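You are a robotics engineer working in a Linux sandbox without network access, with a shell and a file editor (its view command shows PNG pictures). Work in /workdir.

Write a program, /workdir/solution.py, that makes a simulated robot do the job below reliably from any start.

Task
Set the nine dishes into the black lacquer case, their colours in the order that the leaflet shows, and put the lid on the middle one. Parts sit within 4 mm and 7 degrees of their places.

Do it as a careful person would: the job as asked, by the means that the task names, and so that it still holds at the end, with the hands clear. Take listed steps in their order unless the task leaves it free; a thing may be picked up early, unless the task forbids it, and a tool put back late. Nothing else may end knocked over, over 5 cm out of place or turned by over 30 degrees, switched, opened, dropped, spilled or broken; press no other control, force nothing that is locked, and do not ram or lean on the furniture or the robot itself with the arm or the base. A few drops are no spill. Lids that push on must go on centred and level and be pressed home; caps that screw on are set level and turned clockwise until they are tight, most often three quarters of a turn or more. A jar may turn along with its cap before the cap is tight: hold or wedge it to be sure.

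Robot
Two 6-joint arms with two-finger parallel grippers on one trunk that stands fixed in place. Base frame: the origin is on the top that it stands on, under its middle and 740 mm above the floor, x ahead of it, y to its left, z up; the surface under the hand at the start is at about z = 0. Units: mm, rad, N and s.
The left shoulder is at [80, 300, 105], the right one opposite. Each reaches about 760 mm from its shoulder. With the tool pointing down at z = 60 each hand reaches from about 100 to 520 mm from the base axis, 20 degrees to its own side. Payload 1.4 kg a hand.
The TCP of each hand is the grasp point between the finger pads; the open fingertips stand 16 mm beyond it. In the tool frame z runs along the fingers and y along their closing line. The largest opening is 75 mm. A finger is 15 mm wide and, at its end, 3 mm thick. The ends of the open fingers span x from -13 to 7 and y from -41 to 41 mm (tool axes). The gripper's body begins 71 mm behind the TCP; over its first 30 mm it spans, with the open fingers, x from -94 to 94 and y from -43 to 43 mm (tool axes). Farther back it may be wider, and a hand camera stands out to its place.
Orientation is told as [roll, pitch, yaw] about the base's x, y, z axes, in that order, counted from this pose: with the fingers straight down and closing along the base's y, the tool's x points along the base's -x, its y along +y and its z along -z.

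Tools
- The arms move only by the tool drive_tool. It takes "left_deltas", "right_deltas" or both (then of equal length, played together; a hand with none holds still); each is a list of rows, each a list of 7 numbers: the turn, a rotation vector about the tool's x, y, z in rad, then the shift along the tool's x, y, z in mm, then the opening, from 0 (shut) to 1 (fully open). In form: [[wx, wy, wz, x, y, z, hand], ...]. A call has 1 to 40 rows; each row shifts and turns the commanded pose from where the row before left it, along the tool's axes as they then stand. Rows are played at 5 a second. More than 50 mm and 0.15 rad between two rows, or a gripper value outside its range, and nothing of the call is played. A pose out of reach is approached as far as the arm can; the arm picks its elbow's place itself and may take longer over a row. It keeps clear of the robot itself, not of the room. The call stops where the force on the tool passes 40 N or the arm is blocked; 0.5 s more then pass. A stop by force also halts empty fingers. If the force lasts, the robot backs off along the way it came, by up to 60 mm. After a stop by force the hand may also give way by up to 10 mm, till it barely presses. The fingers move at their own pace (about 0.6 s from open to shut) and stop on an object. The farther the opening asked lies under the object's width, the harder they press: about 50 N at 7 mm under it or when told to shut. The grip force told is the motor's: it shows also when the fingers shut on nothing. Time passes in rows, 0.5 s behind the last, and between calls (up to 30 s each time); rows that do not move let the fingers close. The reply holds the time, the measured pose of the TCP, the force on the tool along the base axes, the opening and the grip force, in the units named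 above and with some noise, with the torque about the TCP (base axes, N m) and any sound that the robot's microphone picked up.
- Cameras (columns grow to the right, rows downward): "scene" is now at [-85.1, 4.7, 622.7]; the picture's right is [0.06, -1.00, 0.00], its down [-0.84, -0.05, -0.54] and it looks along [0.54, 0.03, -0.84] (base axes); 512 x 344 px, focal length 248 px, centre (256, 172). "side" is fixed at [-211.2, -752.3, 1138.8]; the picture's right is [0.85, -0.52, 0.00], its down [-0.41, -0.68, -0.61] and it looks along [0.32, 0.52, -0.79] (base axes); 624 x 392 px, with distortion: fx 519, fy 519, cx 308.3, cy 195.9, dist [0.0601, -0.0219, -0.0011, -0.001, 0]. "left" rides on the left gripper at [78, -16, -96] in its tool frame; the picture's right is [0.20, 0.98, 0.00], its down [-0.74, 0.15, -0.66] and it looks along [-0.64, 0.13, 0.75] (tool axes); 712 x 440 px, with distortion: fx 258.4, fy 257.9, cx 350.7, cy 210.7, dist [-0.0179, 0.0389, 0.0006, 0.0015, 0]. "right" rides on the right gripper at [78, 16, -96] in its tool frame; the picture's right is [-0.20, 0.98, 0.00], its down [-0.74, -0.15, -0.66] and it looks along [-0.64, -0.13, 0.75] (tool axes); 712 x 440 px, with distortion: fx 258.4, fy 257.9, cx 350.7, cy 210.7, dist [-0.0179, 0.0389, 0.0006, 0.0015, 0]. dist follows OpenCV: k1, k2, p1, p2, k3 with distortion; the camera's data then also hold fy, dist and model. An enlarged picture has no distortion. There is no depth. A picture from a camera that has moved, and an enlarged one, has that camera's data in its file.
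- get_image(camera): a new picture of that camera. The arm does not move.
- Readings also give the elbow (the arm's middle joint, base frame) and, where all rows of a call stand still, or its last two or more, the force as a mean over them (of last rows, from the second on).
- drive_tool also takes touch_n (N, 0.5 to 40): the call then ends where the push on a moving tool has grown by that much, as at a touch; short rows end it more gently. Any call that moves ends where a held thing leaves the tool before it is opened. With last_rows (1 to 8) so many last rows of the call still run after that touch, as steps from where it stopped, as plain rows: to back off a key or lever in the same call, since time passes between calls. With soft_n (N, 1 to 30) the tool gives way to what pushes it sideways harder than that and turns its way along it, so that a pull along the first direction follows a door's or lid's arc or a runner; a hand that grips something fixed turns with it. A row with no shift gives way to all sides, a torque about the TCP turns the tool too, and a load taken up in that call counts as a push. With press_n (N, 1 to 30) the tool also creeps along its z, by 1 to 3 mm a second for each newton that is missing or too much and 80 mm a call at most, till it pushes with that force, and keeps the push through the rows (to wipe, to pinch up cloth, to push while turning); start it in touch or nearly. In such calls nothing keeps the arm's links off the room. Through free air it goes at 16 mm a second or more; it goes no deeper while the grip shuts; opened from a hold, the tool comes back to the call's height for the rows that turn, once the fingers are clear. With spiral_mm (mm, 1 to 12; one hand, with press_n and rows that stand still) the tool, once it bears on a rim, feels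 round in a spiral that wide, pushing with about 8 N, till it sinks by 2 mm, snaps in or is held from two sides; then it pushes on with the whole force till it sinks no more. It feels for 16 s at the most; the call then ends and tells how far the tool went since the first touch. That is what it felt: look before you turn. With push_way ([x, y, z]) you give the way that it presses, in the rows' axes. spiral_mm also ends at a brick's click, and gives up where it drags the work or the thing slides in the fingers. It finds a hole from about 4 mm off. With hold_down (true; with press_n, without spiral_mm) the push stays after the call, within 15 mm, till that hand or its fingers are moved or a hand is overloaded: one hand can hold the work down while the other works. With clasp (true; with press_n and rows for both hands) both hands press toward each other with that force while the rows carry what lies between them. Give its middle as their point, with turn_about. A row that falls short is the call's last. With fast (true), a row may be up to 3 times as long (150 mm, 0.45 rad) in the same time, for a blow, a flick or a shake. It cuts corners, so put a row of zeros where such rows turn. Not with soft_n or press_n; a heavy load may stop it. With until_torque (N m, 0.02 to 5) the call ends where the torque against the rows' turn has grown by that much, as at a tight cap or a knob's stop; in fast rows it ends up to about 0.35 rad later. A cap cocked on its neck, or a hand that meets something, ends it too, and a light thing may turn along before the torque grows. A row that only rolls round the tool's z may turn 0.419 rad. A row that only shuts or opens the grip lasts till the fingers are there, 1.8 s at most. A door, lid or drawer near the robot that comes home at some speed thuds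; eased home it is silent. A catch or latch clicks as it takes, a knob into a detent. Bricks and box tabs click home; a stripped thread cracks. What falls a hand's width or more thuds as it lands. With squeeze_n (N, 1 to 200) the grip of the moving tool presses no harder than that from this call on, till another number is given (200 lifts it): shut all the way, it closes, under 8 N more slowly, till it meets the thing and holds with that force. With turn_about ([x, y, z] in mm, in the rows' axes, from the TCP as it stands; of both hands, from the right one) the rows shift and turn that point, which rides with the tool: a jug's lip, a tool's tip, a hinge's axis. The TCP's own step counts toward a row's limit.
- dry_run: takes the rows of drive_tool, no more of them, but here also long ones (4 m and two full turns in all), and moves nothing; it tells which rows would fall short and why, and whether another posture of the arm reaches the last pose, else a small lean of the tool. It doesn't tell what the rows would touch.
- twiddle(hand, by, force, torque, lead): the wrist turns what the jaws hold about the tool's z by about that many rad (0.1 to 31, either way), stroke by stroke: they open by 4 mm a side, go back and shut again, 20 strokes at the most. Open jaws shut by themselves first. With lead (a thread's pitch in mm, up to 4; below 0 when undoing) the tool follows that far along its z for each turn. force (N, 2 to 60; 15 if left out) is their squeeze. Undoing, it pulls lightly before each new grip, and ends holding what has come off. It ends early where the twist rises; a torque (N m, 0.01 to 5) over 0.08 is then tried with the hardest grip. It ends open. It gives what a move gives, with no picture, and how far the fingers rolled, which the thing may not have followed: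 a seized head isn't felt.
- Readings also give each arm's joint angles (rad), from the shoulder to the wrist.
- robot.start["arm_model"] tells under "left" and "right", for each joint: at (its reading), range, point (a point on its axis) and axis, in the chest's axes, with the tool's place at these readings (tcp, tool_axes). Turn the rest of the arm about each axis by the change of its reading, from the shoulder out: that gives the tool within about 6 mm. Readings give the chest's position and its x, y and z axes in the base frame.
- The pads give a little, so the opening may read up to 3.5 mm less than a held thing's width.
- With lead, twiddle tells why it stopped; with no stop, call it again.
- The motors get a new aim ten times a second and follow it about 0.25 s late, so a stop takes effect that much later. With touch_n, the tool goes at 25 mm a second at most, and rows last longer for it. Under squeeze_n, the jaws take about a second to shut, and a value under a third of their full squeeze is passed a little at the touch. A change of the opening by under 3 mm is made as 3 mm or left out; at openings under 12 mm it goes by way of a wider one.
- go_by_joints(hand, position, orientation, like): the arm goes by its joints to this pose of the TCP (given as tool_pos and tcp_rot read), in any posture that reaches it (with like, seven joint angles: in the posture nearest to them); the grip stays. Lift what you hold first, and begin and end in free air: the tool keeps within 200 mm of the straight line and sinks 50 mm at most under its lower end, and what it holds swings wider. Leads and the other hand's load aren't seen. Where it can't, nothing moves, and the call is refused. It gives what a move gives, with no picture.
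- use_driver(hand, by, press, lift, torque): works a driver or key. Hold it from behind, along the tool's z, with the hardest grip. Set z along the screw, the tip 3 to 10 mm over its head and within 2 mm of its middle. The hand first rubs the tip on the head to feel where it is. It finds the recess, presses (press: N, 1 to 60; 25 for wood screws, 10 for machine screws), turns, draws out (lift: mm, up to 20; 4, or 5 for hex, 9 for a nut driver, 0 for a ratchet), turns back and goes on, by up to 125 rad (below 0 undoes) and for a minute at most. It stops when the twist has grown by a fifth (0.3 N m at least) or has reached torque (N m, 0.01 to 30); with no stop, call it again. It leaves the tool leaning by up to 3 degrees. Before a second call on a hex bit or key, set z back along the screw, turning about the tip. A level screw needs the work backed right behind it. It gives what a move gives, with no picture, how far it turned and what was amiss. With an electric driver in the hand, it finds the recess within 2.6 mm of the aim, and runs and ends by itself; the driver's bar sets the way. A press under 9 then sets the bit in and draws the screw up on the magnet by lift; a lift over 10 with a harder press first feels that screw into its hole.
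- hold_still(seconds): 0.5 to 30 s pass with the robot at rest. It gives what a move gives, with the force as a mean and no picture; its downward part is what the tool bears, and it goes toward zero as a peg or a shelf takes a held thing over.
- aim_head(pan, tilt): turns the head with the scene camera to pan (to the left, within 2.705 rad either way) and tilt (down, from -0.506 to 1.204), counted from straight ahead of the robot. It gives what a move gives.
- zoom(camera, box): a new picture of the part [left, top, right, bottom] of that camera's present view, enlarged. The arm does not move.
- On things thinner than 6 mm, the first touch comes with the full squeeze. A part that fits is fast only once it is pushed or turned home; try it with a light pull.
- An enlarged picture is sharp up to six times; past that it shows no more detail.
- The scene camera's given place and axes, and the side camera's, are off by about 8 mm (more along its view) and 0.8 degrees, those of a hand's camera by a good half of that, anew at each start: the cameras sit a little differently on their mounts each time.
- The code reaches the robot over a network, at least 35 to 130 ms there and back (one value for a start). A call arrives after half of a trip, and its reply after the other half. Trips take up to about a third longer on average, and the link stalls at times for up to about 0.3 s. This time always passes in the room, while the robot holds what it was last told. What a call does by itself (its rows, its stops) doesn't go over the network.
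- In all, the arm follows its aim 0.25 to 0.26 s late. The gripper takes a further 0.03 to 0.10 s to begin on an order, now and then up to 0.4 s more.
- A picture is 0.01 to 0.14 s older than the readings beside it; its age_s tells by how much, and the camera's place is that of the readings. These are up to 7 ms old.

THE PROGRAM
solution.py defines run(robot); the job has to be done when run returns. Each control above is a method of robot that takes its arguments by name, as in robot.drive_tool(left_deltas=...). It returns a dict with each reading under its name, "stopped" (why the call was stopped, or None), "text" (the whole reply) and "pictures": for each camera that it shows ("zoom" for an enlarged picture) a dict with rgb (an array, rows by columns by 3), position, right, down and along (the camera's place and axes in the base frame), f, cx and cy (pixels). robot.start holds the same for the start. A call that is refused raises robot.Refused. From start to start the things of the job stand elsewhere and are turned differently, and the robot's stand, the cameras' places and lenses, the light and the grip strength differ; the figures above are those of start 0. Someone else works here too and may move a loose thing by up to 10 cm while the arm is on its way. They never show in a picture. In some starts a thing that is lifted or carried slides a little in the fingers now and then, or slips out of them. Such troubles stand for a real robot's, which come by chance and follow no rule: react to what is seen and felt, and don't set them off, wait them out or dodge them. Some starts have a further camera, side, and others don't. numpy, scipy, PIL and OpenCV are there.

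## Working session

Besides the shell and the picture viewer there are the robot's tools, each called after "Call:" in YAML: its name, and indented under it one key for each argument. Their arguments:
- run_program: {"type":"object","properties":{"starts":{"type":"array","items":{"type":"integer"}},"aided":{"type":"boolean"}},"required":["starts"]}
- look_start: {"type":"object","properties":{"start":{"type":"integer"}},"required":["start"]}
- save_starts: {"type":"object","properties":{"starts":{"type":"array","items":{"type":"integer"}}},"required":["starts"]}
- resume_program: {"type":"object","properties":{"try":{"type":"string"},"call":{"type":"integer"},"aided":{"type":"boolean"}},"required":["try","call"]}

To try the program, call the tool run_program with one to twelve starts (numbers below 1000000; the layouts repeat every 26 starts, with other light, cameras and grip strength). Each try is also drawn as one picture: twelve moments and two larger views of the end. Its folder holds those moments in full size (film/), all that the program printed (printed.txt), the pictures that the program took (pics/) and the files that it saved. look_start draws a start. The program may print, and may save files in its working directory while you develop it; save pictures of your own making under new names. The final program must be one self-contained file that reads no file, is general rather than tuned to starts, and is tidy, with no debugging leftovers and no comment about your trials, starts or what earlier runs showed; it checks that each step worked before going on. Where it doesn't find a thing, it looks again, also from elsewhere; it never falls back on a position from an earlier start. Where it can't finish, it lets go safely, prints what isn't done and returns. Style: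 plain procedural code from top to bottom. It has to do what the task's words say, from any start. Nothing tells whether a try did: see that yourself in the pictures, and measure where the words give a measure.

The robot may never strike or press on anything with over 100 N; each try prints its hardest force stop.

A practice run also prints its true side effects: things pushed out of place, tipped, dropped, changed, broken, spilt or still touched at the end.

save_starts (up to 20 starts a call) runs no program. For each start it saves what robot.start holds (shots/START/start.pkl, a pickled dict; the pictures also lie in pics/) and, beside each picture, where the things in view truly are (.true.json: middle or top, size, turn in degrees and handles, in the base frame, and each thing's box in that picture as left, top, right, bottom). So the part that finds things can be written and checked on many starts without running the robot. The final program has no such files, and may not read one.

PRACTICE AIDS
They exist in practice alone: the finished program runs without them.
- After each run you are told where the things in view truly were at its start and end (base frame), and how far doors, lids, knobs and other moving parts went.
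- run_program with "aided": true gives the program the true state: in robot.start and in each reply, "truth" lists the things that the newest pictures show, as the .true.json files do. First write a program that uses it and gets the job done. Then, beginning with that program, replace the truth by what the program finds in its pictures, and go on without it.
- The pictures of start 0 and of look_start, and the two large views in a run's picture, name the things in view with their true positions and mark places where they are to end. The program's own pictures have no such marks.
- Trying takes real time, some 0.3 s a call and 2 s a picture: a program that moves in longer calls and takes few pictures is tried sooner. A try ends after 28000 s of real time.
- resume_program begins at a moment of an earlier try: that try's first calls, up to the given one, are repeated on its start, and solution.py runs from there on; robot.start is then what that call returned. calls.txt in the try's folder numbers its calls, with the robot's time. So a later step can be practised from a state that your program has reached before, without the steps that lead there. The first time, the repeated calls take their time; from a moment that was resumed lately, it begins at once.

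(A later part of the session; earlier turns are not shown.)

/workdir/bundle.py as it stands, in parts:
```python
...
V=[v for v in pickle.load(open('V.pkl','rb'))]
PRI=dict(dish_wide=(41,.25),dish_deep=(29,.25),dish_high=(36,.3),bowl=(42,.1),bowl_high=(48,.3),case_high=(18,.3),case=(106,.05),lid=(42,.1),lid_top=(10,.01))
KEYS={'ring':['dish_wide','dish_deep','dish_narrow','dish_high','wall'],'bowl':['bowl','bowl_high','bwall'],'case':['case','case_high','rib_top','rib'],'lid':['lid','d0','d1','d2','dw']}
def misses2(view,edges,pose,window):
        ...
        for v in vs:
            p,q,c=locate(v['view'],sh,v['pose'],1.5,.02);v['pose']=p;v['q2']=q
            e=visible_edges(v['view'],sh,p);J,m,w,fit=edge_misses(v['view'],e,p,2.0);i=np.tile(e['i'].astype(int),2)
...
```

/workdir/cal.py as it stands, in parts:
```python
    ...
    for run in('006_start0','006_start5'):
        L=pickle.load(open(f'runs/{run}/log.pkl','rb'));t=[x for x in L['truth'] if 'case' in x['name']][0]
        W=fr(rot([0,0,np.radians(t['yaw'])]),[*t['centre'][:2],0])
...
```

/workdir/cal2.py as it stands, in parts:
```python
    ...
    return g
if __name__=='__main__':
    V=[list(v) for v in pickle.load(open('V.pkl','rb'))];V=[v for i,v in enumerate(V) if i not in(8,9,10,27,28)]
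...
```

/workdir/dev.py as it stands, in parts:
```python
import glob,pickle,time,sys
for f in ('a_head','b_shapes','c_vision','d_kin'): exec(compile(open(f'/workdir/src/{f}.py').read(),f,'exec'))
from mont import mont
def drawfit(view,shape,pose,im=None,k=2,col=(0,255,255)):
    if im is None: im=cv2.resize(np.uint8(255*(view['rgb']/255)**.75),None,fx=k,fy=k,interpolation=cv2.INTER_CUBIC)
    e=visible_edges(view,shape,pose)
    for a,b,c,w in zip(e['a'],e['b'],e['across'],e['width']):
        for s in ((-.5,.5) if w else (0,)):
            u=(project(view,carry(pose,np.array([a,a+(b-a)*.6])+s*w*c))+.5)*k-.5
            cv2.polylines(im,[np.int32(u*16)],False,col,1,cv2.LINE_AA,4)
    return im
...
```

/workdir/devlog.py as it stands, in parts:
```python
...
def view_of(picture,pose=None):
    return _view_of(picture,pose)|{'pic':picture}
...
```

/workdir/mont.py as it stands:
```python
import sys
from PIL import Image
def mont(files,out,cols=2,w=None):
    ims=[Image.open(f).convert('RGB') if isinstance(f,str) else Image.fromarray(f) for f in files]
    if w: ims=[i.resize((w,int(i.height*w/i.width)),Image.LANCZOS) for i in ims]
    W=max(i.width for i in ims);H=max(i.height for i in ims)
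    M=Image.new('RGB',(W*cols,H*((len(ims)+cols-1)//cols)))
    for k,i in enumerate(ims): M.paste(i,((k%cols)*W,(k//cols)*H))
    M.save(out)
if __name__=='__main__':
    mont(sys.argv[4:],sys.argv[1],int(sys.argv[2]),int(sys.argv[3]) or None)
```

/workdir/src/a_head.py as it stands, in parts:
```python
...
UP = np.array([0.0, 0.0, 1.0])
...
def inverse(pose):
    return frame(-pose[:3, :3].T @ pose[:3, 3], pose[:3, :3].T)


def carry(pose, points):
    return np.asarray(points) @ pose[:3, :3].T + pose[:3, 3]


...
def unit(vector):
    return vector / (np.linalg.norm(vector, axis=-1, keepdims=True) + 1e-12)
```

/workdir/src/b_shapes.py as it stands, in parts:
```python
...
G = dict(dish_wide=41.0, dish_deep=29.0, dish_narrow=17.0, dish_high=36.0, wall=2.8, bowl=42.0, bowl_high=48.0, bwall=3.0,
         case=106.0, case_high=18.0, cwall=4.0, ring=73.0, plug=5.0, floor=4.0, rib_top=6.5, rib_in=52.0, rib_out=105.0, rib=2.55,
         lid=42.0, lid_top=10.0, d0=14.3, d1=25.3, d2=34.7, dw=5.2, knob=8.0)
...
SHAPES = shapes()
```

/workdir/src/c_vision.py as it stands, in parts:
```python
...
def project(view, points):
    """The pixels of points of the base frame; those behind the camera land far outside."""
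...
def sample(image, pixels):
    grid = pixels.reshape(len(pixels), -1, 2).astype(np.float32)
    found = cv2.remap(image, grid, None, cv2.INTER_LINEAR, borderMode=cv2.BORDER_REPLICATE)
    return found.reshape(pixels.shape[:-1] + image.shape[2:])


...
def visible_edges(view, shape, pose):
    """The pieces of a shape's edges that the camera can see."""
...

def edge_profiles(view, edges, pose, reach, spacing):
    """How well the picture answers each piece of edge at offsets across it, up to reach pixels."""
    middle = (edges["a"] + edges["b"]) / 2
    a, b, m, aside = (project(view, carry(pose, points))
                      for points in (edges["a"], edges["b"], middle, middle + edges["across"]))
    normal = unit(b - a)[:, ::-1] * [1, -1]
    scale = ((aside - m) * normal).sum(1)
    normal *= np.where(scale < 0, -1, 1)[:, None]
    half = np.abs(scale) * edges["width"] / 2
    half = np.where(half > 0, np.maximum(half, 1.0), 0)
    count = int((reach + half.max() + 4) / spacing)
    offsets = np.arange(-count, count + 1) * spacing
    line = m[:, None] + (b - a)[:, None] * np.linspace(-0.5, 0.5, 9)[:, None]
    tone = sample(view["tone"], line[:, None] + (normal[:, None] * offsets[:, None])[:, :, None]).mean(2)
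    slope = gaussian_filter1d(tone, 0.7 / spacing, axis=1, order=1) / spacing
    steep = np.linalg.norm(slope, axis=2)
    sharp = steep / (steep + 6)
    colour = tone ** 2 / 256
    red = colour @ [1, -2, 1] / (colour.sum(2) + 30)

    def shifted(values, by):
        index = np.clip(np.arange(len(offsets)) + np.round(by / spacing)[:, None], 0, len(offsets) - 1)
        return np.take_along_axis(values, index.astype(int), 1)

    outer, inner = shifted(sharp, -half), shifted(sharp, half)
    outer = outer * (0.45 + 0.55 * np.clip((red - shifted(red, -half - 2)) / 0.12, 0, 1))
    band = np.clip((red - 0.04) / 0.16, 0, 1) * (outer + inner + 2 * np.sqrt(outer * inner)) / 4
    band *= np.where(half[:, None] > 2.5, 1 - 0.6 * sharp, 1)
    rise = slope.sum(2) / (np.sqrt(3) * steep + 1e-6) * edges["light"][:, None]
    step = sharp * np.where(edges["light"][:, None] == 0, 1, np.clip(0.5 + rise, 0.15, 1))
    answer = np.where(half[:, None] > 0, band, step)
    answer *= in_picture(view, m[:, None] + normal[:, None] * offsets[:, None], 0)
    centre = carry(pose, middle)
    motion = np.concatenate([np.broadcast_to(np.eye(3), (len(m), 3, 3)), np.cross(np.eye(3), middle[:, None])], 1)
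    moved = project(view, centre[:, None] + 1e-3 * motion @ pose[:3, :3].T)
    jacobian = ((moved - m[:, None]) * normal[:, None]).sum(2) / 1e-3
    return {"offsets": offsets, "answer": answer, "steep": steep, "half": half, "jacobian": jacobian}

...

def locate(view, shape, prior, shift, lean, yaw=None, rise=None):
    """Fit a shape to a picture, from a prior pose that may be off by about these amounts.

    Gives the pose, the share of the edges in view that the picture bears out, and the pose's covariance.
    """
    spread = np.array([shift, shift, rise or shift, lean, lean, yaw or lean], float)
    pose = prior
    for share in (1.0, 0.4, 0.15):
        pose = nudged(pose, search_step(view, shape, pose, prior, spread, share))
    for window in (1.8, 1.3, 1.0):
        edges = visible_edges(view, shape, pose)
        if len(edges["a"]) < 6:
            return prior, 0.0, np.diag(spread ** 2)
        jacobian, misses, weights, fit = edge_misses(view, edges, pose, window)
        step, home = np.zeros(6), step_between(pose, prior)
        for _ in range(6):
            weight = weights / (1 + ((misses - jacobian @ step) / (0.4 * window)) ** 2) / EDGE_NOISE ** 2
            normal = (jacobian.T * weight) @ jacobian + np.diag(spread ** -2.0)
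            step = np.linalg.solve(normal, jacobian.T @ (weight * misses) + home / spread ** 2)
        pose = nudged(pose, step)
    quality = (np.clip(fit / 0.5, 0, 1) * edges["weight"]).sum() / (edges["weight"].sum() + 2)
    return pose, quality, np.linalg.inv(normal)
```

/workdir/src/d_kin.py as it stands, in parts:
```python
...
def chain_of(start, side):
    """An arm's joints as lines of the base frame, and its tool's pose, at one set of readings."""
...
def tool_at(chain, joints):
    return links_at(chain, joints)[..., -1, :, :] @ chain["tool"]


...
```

View /workdir/runs/009_start0/film.png

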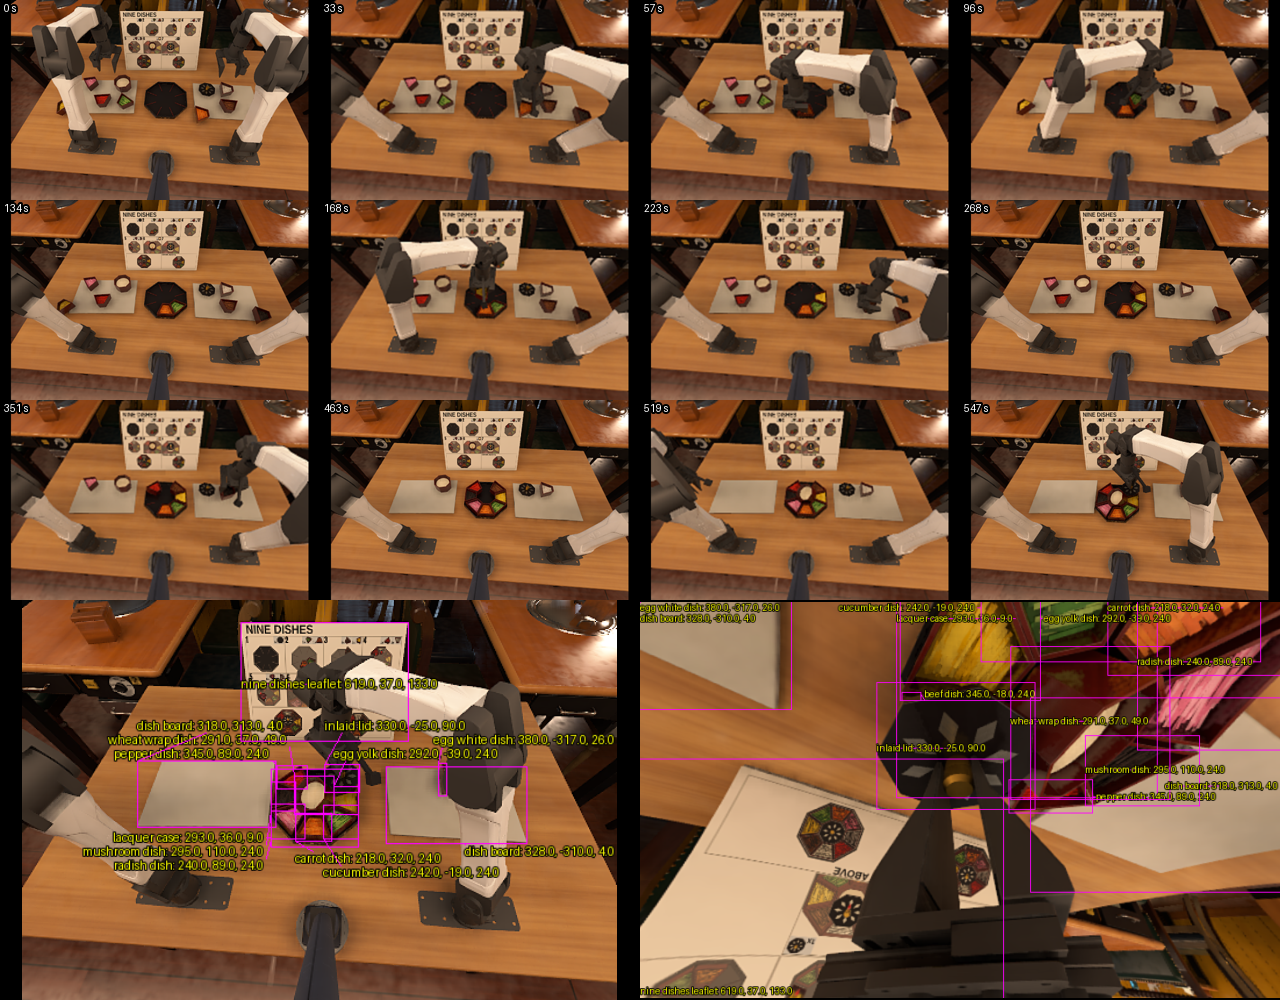

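```bash
cd /workdir && cat > show.py <<'E'
from dev import *
def entries(run):
    L=pickle.load(open(f'runs/{run}/log.pkl','rb'));P=[]
    for l in L['log']:
        if not P or P[-1]['pic'] is not l['pic']: P.append(dict(pic=l['pic'],fits=[],note=l['note']))
        P[-1]['fits'].append(l)
    return L,P
def draw(p,k=2,rows=None):
    im=None;last={}
    for l in p['fits']: last[l['shape'] if isinstance(l['shape'],str) else 'x']=l
    for l,c in zip(last.values(),((0,255,255),(0,255,0),(255,255,0),(255,0,255))):
        v=view_of(l['pic'],l['pose']);v['blocks']=l['blocks'];sh=SHAPES[l['shape']] if isinstance(l['shape'],str) else l['shape']
        im=drawfit(v,sh,l['r'][0],im,k,c)
    cv2.putText(im,' '.join(f"{l['r'][1]:.2f}" for l in p['fits']),(5,20),0,.7,(255,255,255),2)
    return im[:rows] if rows else im
if __name__=='__main__':
    L,P=entries(sys.argv[1])
    if len(sys.argv)<3:
        for i,p in enumerate(P): print(i,[(l['shape'] if isinstance(l['shape'],str) else 'x',round(float(l['r'][1]),2)) for l in p['fits']],L['notes'][p['note']][:3] if p['note']<len(L['notes']) and isinstance(p['fits'][-1]['shape'],dict) else '')
    else: mont([draw(P[int(i)],2,600 if 'dist' in P[int(i)]['pic'] else None) for i in sys.argv[2:]],'m1.png',2,980)
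E
python3 show.py 009_start0 | grep -E "left|, -3\)" ; python3 show.py 009_start9
```

```text
16 [('ring', 0.78), ('x', 0.91)] ('stage', 'carrot dish', -3)
17 [('ring', 0.86), ('x', 0.94)] ('left', 'carrot dish', 0)
32 [('ring', 0.72), ('x', 0.95)] ('stage', 'cucumber dish', -3)
33 [('ring', 0.89), ('x', 0.96)] ('left', 'cucumber dish', 0)
48 [('ring', 0.69), ('x', 0.89)] ('stage', 'egg yolk dish', -3)
49 [('ring', 0.91), ('x', 0.93)] ('left', 'egg yolk dish', 0)
65 [('ring', 0.75), ('x', 0.87)] ('stage', 'beef dish', -3)
66 [('ring', 0.88), ('x', 0.91)] ('left', 'beef dish', 0)
83 [('ring', 0.88), ('x', 0.73)] ('stage', 'pepper dish', -3)
84 [('ring', 0.91), ('x', 0.8)] ('left', 'pepper dish', 0)
104 [('ring', 0.79), ('x', 0.79)] ('stage', 'mushroom dish', -3)
105 [('ring', 0.88), ('x', 0.84)] ('left', 'mushroom dish', 0)
122 [('ring', 0.91), ('x', 0.74)] ('stage', 'radish dish', -3)
123 [('ring', 0.89), ('x', 0.79)] ('left', 'radish dish', 0)
135 [('bowl', 0.85), ('x', 0.75)] ('stage', 'wheat wrap dish', -3)
136 [('bowl', 0.9), ('x', 0.75)] ('stage', 'wheat wrap dish', -3)
137 [('bowl', 0.9), ('x', 0.8)] ('stage', 'wheat wrap dish', -3)
138 [('bowl', 0.91), ('x', 0.81)] ('stage', 'wheat wrap dish', -3)
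139 [('bowl', 0.9), ('x', 0.8)] ('stage', 'wheat wrap dish', -3)
0 [('x', 0.93)] 
1 [('x', 0.93)] 
2 [('ring', 0.89)] 
3 [('ring', 0.82)] 
4 [('ring', 0.62)] 
5 [('ring', 0.59), ('ring', 0.61)] 
```

```bash
cd /workdir && python3 show.py 009_start0 16 32 33 48 83 122 128 134
```

```text
(no output)
```

View /workdir/m1.png

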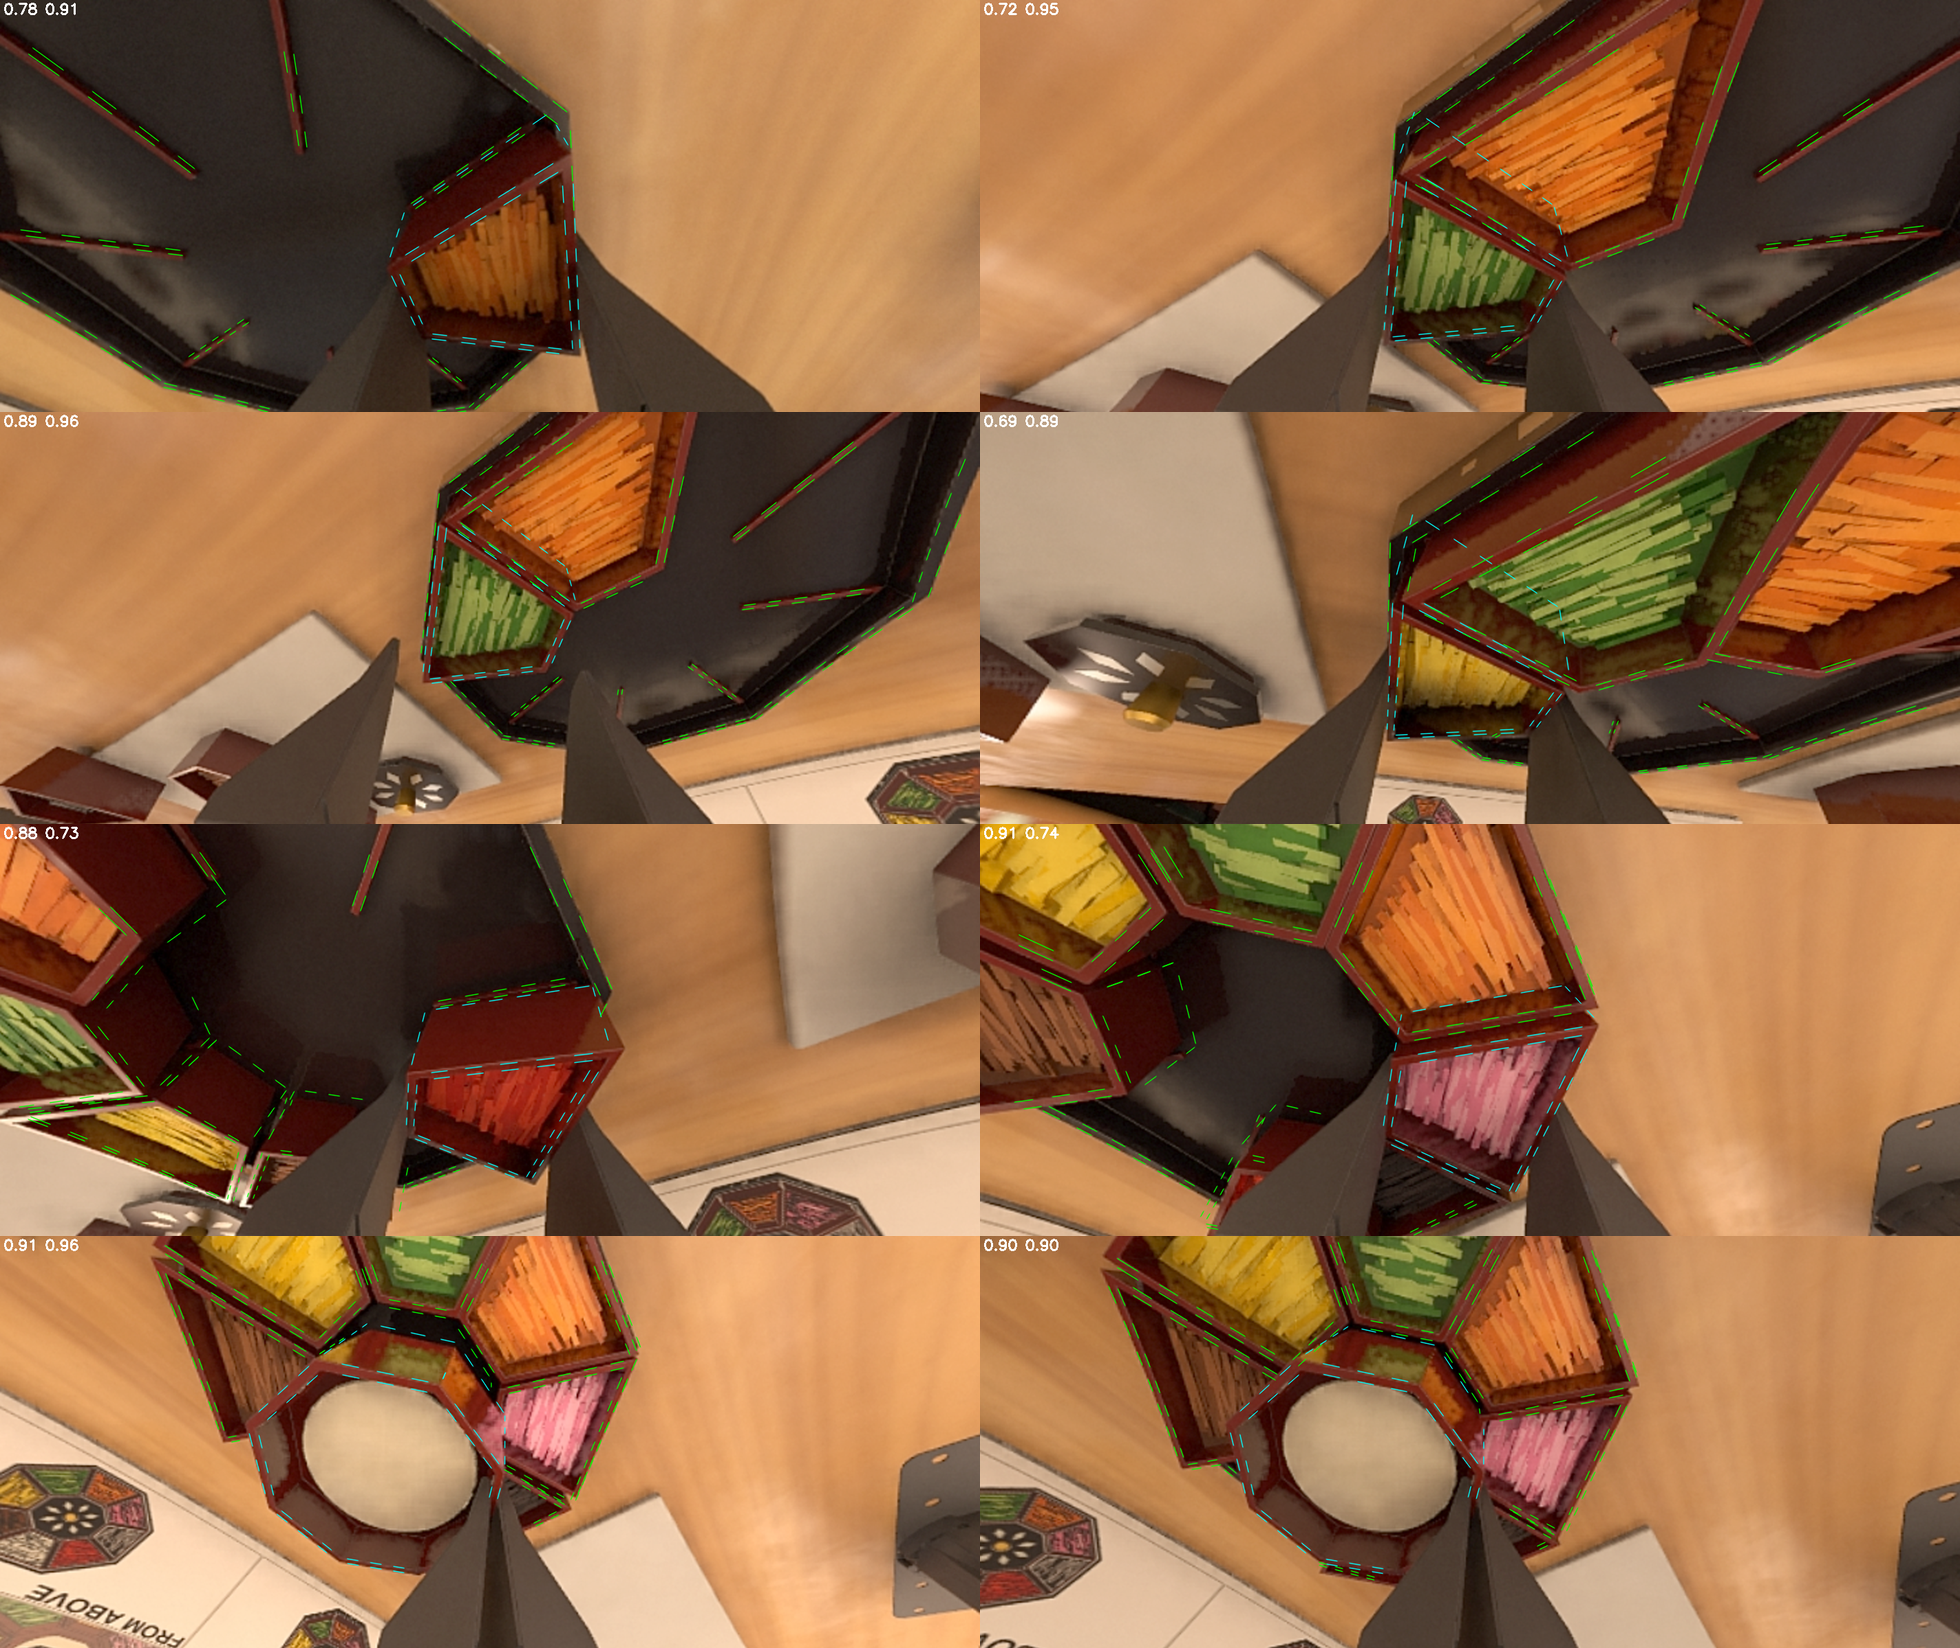

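```bash
cd /workdir && cat > t7.py <<'E'
from show import *
np.set_printoptions(suppress=True,linewidth=200,precision=1)
L,P=entries('009_start0');S=pickle.load(open('shots/0/start.pkl','rb'));CH={s:chain_of(S,s) for s in('left','right')}
E=[]
for m in L['moves']:
    if m['held'] and m['free']:
        a,b,c=(tool_at(CH[m['side']],q) for q in(m['q0'],m['path'][-1],m['q']))
        E.append([np.linalg.norm((b-a)[:3,3]),*(c-b)[:3,3],*(1000*(m['q']-m['path'][-1]))])
E=np.array(E)
for lo,hi in((0,3),(3,8),(8,40),(40,999)):
    e=E[(E[:,0]>=lo)&(E[:,0]<hi)][:,1:];print(lo,hi,len(e),'mean',e.mean(0),'rms',np.sqrt((e**2).mean(0)),'med',np.median(abs(e),0))
ims=[]
for i,b in((83,(270,90,480,280)),(16,(60,20,270,210)),(122,(260,60,470,250)),(48,(270,70,480,260))):
    ims.append(cv2.resize(np.uint8(255*(P[i]['pic']['rgb']/255)**.7)[b[1]:b[3],b[0]:b[2]],None,fx=4.5,fy=4.5,interpolation=cv2.INTER_CUBIC))
mont(ims,'m1.png',2)
V=pickle.load(open('V.pkl','rb'))
for run in sorted({v['run'] for v in V}):
  for cam in('scene','left','right'):
    C=[];W=[];X=[]
    for v in V:
        if v['run']==run and v['l']['cam']==cam and v['k']=='ring' and v['q']>.75:
            view=view_of(v['l']['pic']);e=visible_edges(view,SHAPES['ring'],v['pose']);k=e['width']>0;m=((e['a']+e['b'])/2)[k]
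            C+=list(sample(view['rgb'],project(view,carry(v['pose'],m))));X.append(np.percentile(view['rgb'][::4,::4,0],90))
            eye=carry(inverse(v['pose']),view['pose'][:3,3]);t=(unit(eye-m)*e['across'][k]).sum(1);w=m+np.sign(t)[:,None]*1.4*e['across'][k]-4*UP
            W+=list(sample(view['rgb'],project(view,carry(v['pose'],w)))[abs(t)>.3])
    if C: print(run[5:16],cam,np.mean(X).round(),'rim',np.percentile(C,[10,50,90],axis=0).round().astype(int).tolist(),'wall',np.percentile(W,[10,50,90],axis=0).round().astype(int).tolist())
E
sed -i "s/('a_head','b_shapes','c_vision','d_kin')/('a_head','b_shapes','c_vision','d_kin','e_motion','g_handling')/" dev.py; python3 t7.py
```

```text
0 3 33 mean [-0.3  0.1 -0.4  0.5  0.3  1.3 -0.4 -0.1 -0.1] rms [1.  1.  1.6 1.8 4.1 5.2 4.6 2.7 2.4] med [0.5 0.7 1.2 1.4 2.9 3.3 3.4 1.7 1.7]
3 8 18 mean [-0.6 -0.2 -2.   0.9  4.5  0.8  0.9 -0.1  0.3] rms [1.1 1.2 3.1 2.1 7.1 5.7 3.6 3.4 3.3] med [0.5 0.8 2.5 1.5 5.8 3.  1.5 3.  2.5]
8 40 23 mean [-0.1  0.1 -0.5 -0.3 -0.8  3.2 -1.9 -0.2 -0.4] rms [0.7 0.9 1.9 1.6 4.5 6.9 5.5 3.  2.1] med [0.4 0.6 1.1 1.2 2.5 4.1 3.2 2.3 1.4]
40 999 18 mean [ 0.6 -1.   0.1 -0.9 -1.9  1.9  0.2  3.  -0.1] rms [ 3.1  3.9  1.6  7.   4.   5.9  7.3 14.5  3.7] med [0.7 0.6 1.3 3.5 2.4 4.2 2.2 2.  2. ]
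007_start18 scene 153.0 rim [[60, 17, 5], [69, 22, 12], [78, 33, 24]] wall [[36, 3, 1], [62, 27, 17], [75, 44, 34]]
007_start18 left 166.0 rim [[62, 15, 7], [70, 20, 12], [79, 27, 18]] wall [[35, 3, 0], [61, 36, 16], [90, 58, 45]]
007_start18 right 164.0 rim [[64, 15, 7], [71, 22, 14], [80, 28, 19]] wall [[34, 4, 1], [52, 16, 4], [82, 52, 40]]
007_start2/ scene 157.0 rim [[61, 19, 7], [70, 26, 14], [83, 34, 23]] wall [[38, 7, 1], [62, 34, 24], [74, 49, 36]]
007_start2/ left 160.0 rim [[60, 16, 6], [70, 22, 12], [79, 32, 21]] wall [[34, 3, 1], [60, 34, 7], [76, 50, 36]]
007_start2/ right 166.0 rim [[64, 10, 4], [72, 23, 12], [80, 29, 18]] wall [[27, 3, 1], [57, 31, 20], [93, 58, 40]]
007_start6/ scene 181.0 rim [[67, 19, 9], [82, 29, 18], [95, 36, 26]] wall [[39, 5, 1], [72, 36, 27], [87, 59, 46]]
007_start6/ left 186.0 rim [[72, 17, 8], [80, 26, 16], [96, 44, 34]] wall [[37, 3, 1], [68, 34, 8], [98, 67, 51]]
007_start6/ right 195.0 rim [[73, 21, 11], [87, 30, 20], [104, 45, 30]] wall [[37, 6, 1], [56, 14, 4], [94, 67, 51]]
007_start8/ scene 175.0 rim [[67, 19, 9], [78, 28, 17], [95, 49, 29]] wall [[37, 4, 1], [72, 35, 23], [91, 58, 45]]
007_start8/ left 179.0 rim [[69, 13, 5], [83, 21, 13], [94, 44, 29]] wall [[39, 4, 1], [54, 20, 5], [95, 63, 47]]
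007_start8/ right 150.0 rim [[58, 11, 4], [65, 17, 9], [76, 28, 20]] wall [[30, 3, 1], [54, 18, 2], [90, 63, 49]]
```

View /workdir/m1.png

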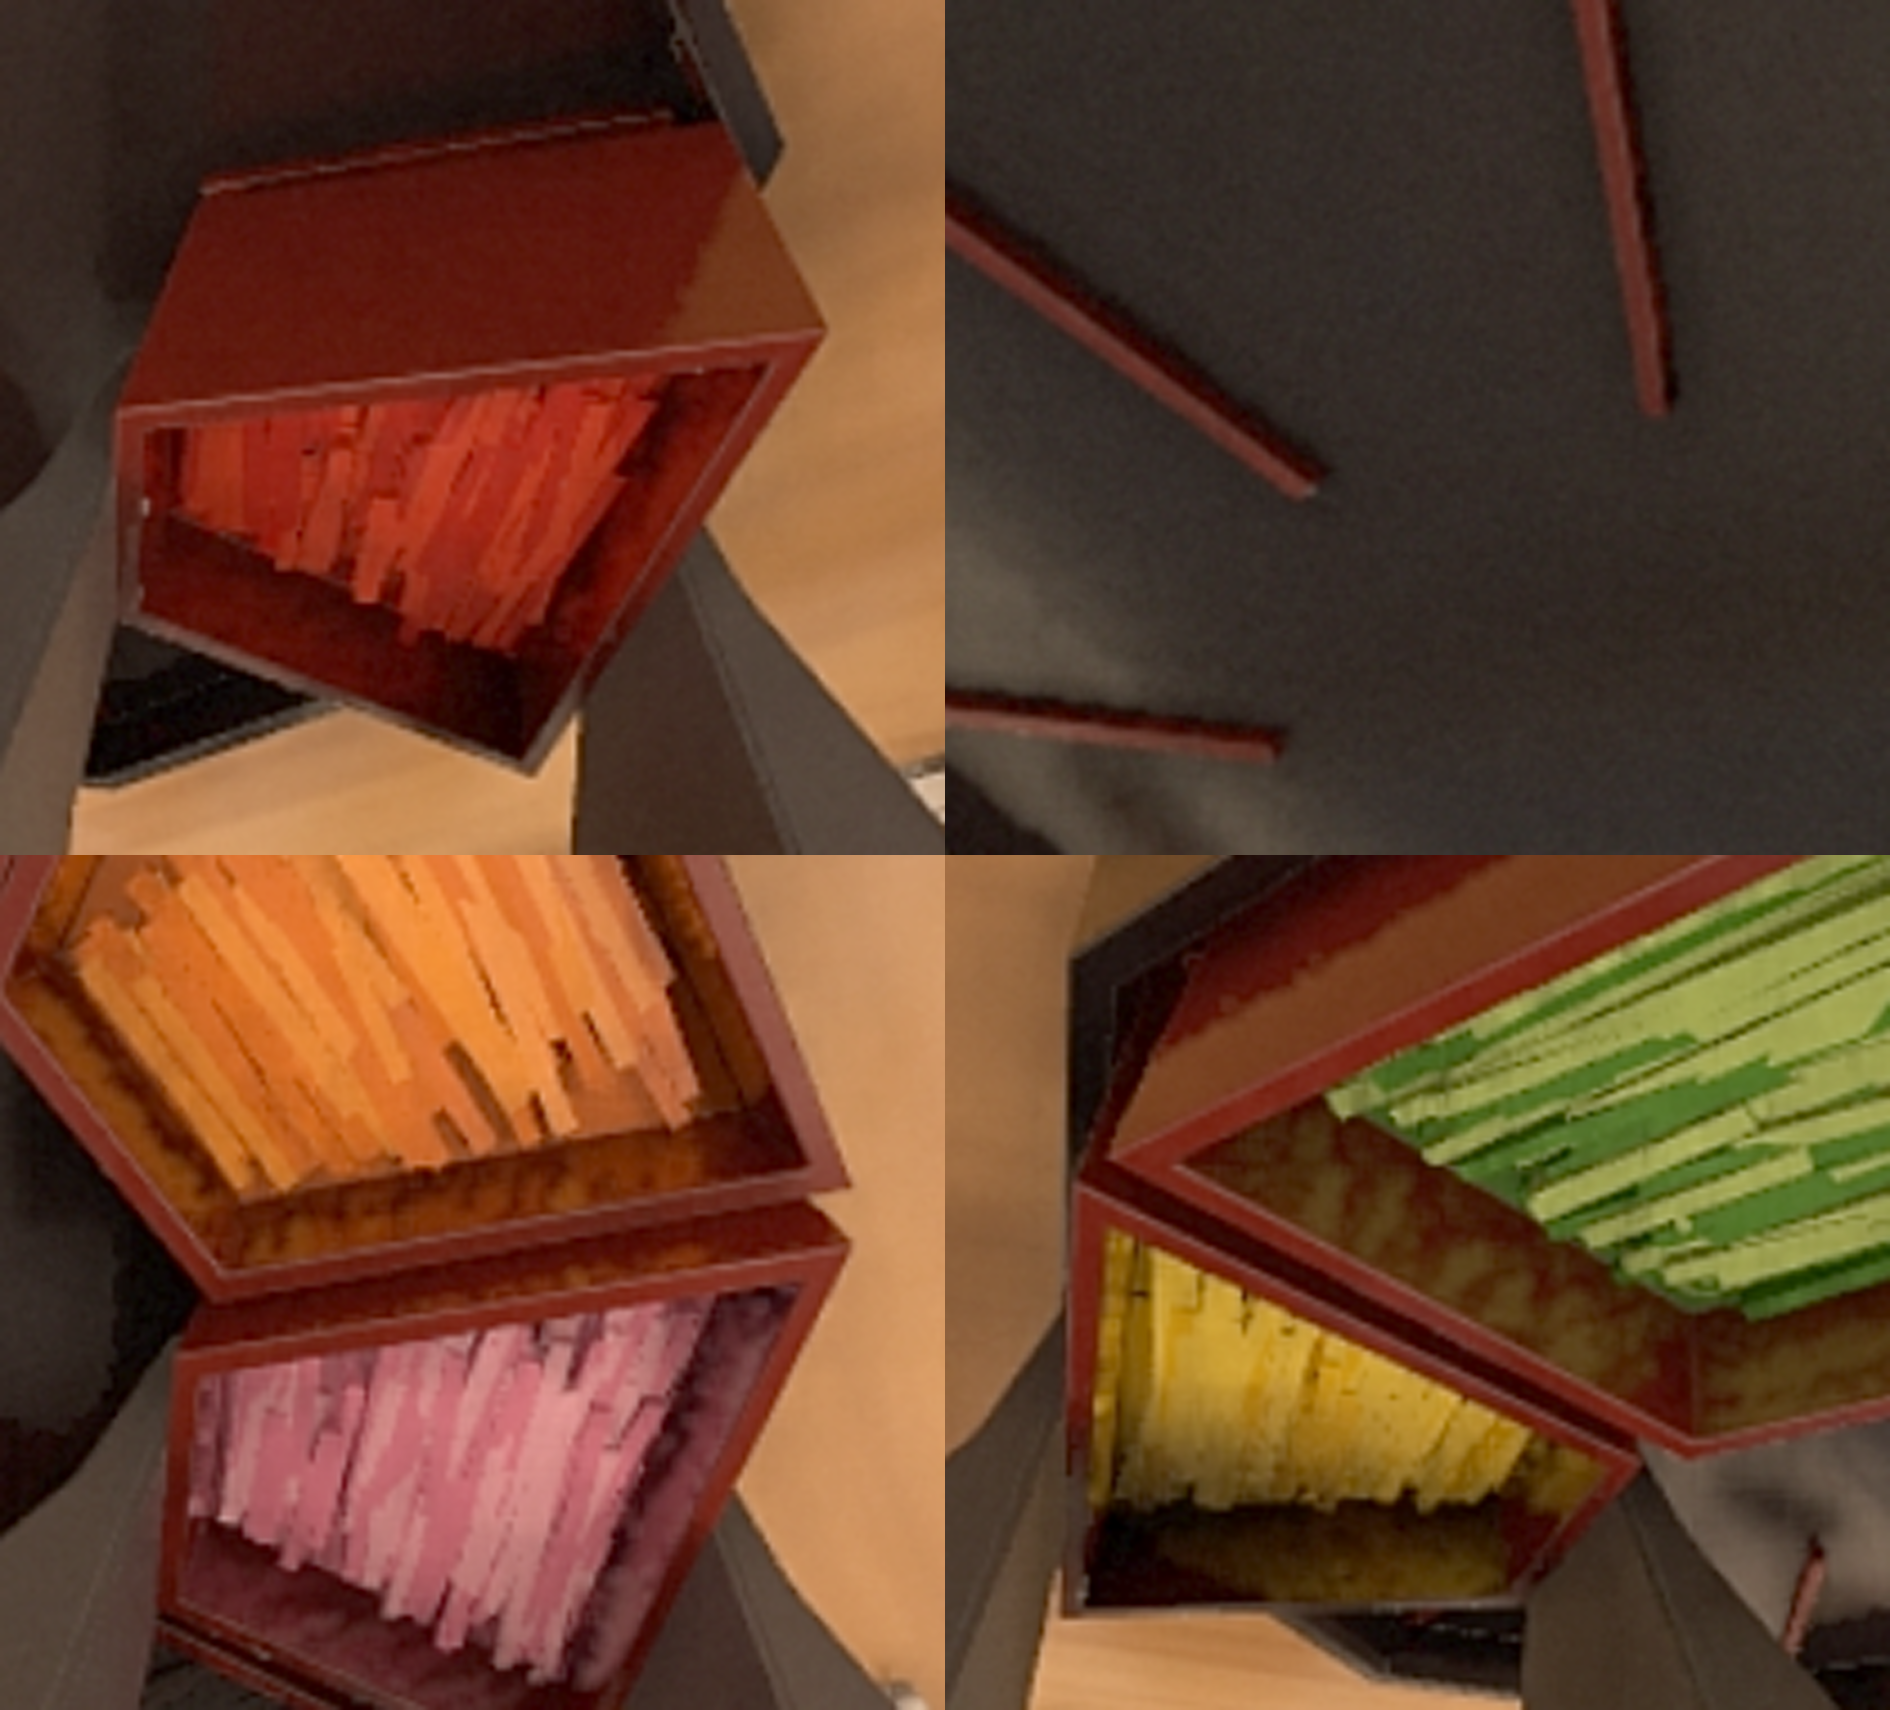

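```bash
cd /workdir && python3 - <<'E'
s=open('src/c_vision.py').read()
i=s.index('    steep = np.linalg.norm(slope, axis=2)');j=s.index('    rise = slope.sum(2)')
s=s[:i]+'''    steep = np.linalg.norm(slope, axis=2)
    sharp = steep / (steep + K["sharp"])
    like = likeness(tone)

    def shifted(values, by):
        index = np.clip(np.arange(len(offsets)) + np.round(by / spacing)[:, None], 0, len(offsets) - 1)
        return np.take_along_axis(values, index.astype(int), 1)

    core = np.maximum(half - 1.3, 0)
    within = sum(shifted(like, core * share) for share in (-1, -0.5, 0, 0.5, 1)) / 5
    rough = sum(shifted(sharp, np.maximum(half - 2.2, 0) * share) for share in (-1, 0, 1)) / 3
    outer, inner = (shifted(sharp, side * half) * (1 - K["flank"] * shifted(like, side * (half + 1.8))) for side in (-1, 1))
    band = (K["floor"] + (1 - K["floor"]) * within) * (outer + inner + 2 * np.sqrt(outer * inner)) / 4
    band *= np.where(half[:, None] > 2.2, 1 - K["rough"] * rough, 0.9) * 1.5
'''+s[j:]
s=s.replace('''def edge_profiles(''','''K = dict(sharp=7, flank=0.5, floor=0.15, rough=0.6, s1=32, s2=16, s3=12)
RIM_TONE = np.array([139.0, 82.0, 64.0])


def likeness(tone):
    """How much a tone looks like red lacquer that faces up, from 0 to 1."""
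    r, g, b = np.moveaxis(tone - RIM_TONE, -1, 0)
    light = (r + g + b) / 3
    return np.exp(-0.5 * ((light / np.where(light < 0, K["s1"] * 0.6, K["s1"])) ** 2
                          + ((r - g + 0.6 * np.maximum(light, 0)) / K["s2"]) ** 2 + ((g - b) / K["s3"]) ** 2))


def edge_profiles(''')
s=s.replace('''def locate(view, shape, prior, shift, lean, yaw=None, rise=None):
    """Fit a shape to a picture, from a prior pose that may be off by about these amounts.''','''def spread_of(shift, lean, yaw=None, rise=None):
    """How far a pose may be off along and about its own axes."""
    return np.array([shift, shift, rise or shift, lean, lean, yaw or lean], float)


def locate(view, shape, prior, spread):
    """Fit a shape to a picture, from a prior pose that may be off by about the spread.''')
s=s.replace('''    spread = np.array([shift, shift, rise or shift, lean, lean, yaw or lean], float)
    pose = prior''','''    pose = prior''')
open('src/c_vision.py','w').write(s)
s=open('src/b_shapes.py').read()
s=s.replace('case=106.0, case_high=18.0, cwall=4.0, ring=73.0, plug=5.0, floor=4.0, rib_top=6.5, rib_in=52.0, rib_out=105.0, rib=2.55','case=107.3, case_high=18.0, cwall=3.5, ring=74.2, plug=5.0, floor=6.0, rib_top=8.0, rib_in=53.0, rib_out=106.0, rib=2.0')
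open('src/b_shapes.py','w').write(s)
s=open('bundle.py').read()
s=s.replace("case=(106,.05)","case=(107.3,.05)").replace("'rib_top','rib']","'rib_top','rib','cwall']").replace("v['pose'],1.5,.02)","v['pose'],spread_of(2,.02))")
open('bundle.py','w').write(s)
E
cat > t8.py <<'E'
from show import *
L,P=entries('009_start0');ims=[]
for i in(83,16,122,48,32,134):
    v=view_of(P[i]['pic']);ims.append(np.uint8(255*likeness(v['tone']))[:300,:,None].repeat(3,2))
mont(ims,'m1.png',2,900)
E
python3 t8.py; python3 bundle.py ring bowl case 2>&1 | sed 's/np.float64//g'
```

```text
ring ('left', 'right') 39 {'dish_wide': ((41.09), (0.22)), 'dish_deep': ((28.87), (0.17)), 'dish_narrow': ((17.12), (0.15)), 'dish_high': ((36.01), (0.29)), 'wall': ((2.78), (0.05))} res 0.15 q 0.87
ring ('scene',) 30 {'dish_wide': ((41.02), (0.23)), 'dish_deep': ((29.01), (0.22)), 'dish_narrow': ((17.2), (0.23)), 'dish_high': ((35.93), (0.29)), 'wall': ((2.7), (0.11))} res 0.17 q 0.9
bowl ('left', 'right') 8 {'bowl': ((42.0), (0.1)), 'bowl_high': ((48.0), (0.3)), 'bwall': ((2.99), (0.07))} res 0.15 q 0.88
bowl ('scene',) 4 {'bowl': ((42.0), (0.1)), 'bowl_high': ((47.98), (0.3)), 'bwall': ((0.78), (0.4))} res 0.25 q 0.94
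case ('left', 'right') 44 {'case': ((107.3), (0.05)), 'case_high': ((18.0), (0.3)), 'rib_top': ((9.14), (0.31)), 'rib': ((2.81), (0.05)), 'cwall': ((4.58), (0.08))} res 0.11 q 0.89
case ('scene',) 6 {'case': ((107.3), (0.05)), 'case_high': ((18.0), (0.3)), 'rib_top': ((8.72), (0.35)), 'rib': ((2.66), (0.11)), 'cwall': ((4.7), (0.16))} res 0.08 q 0.98
```

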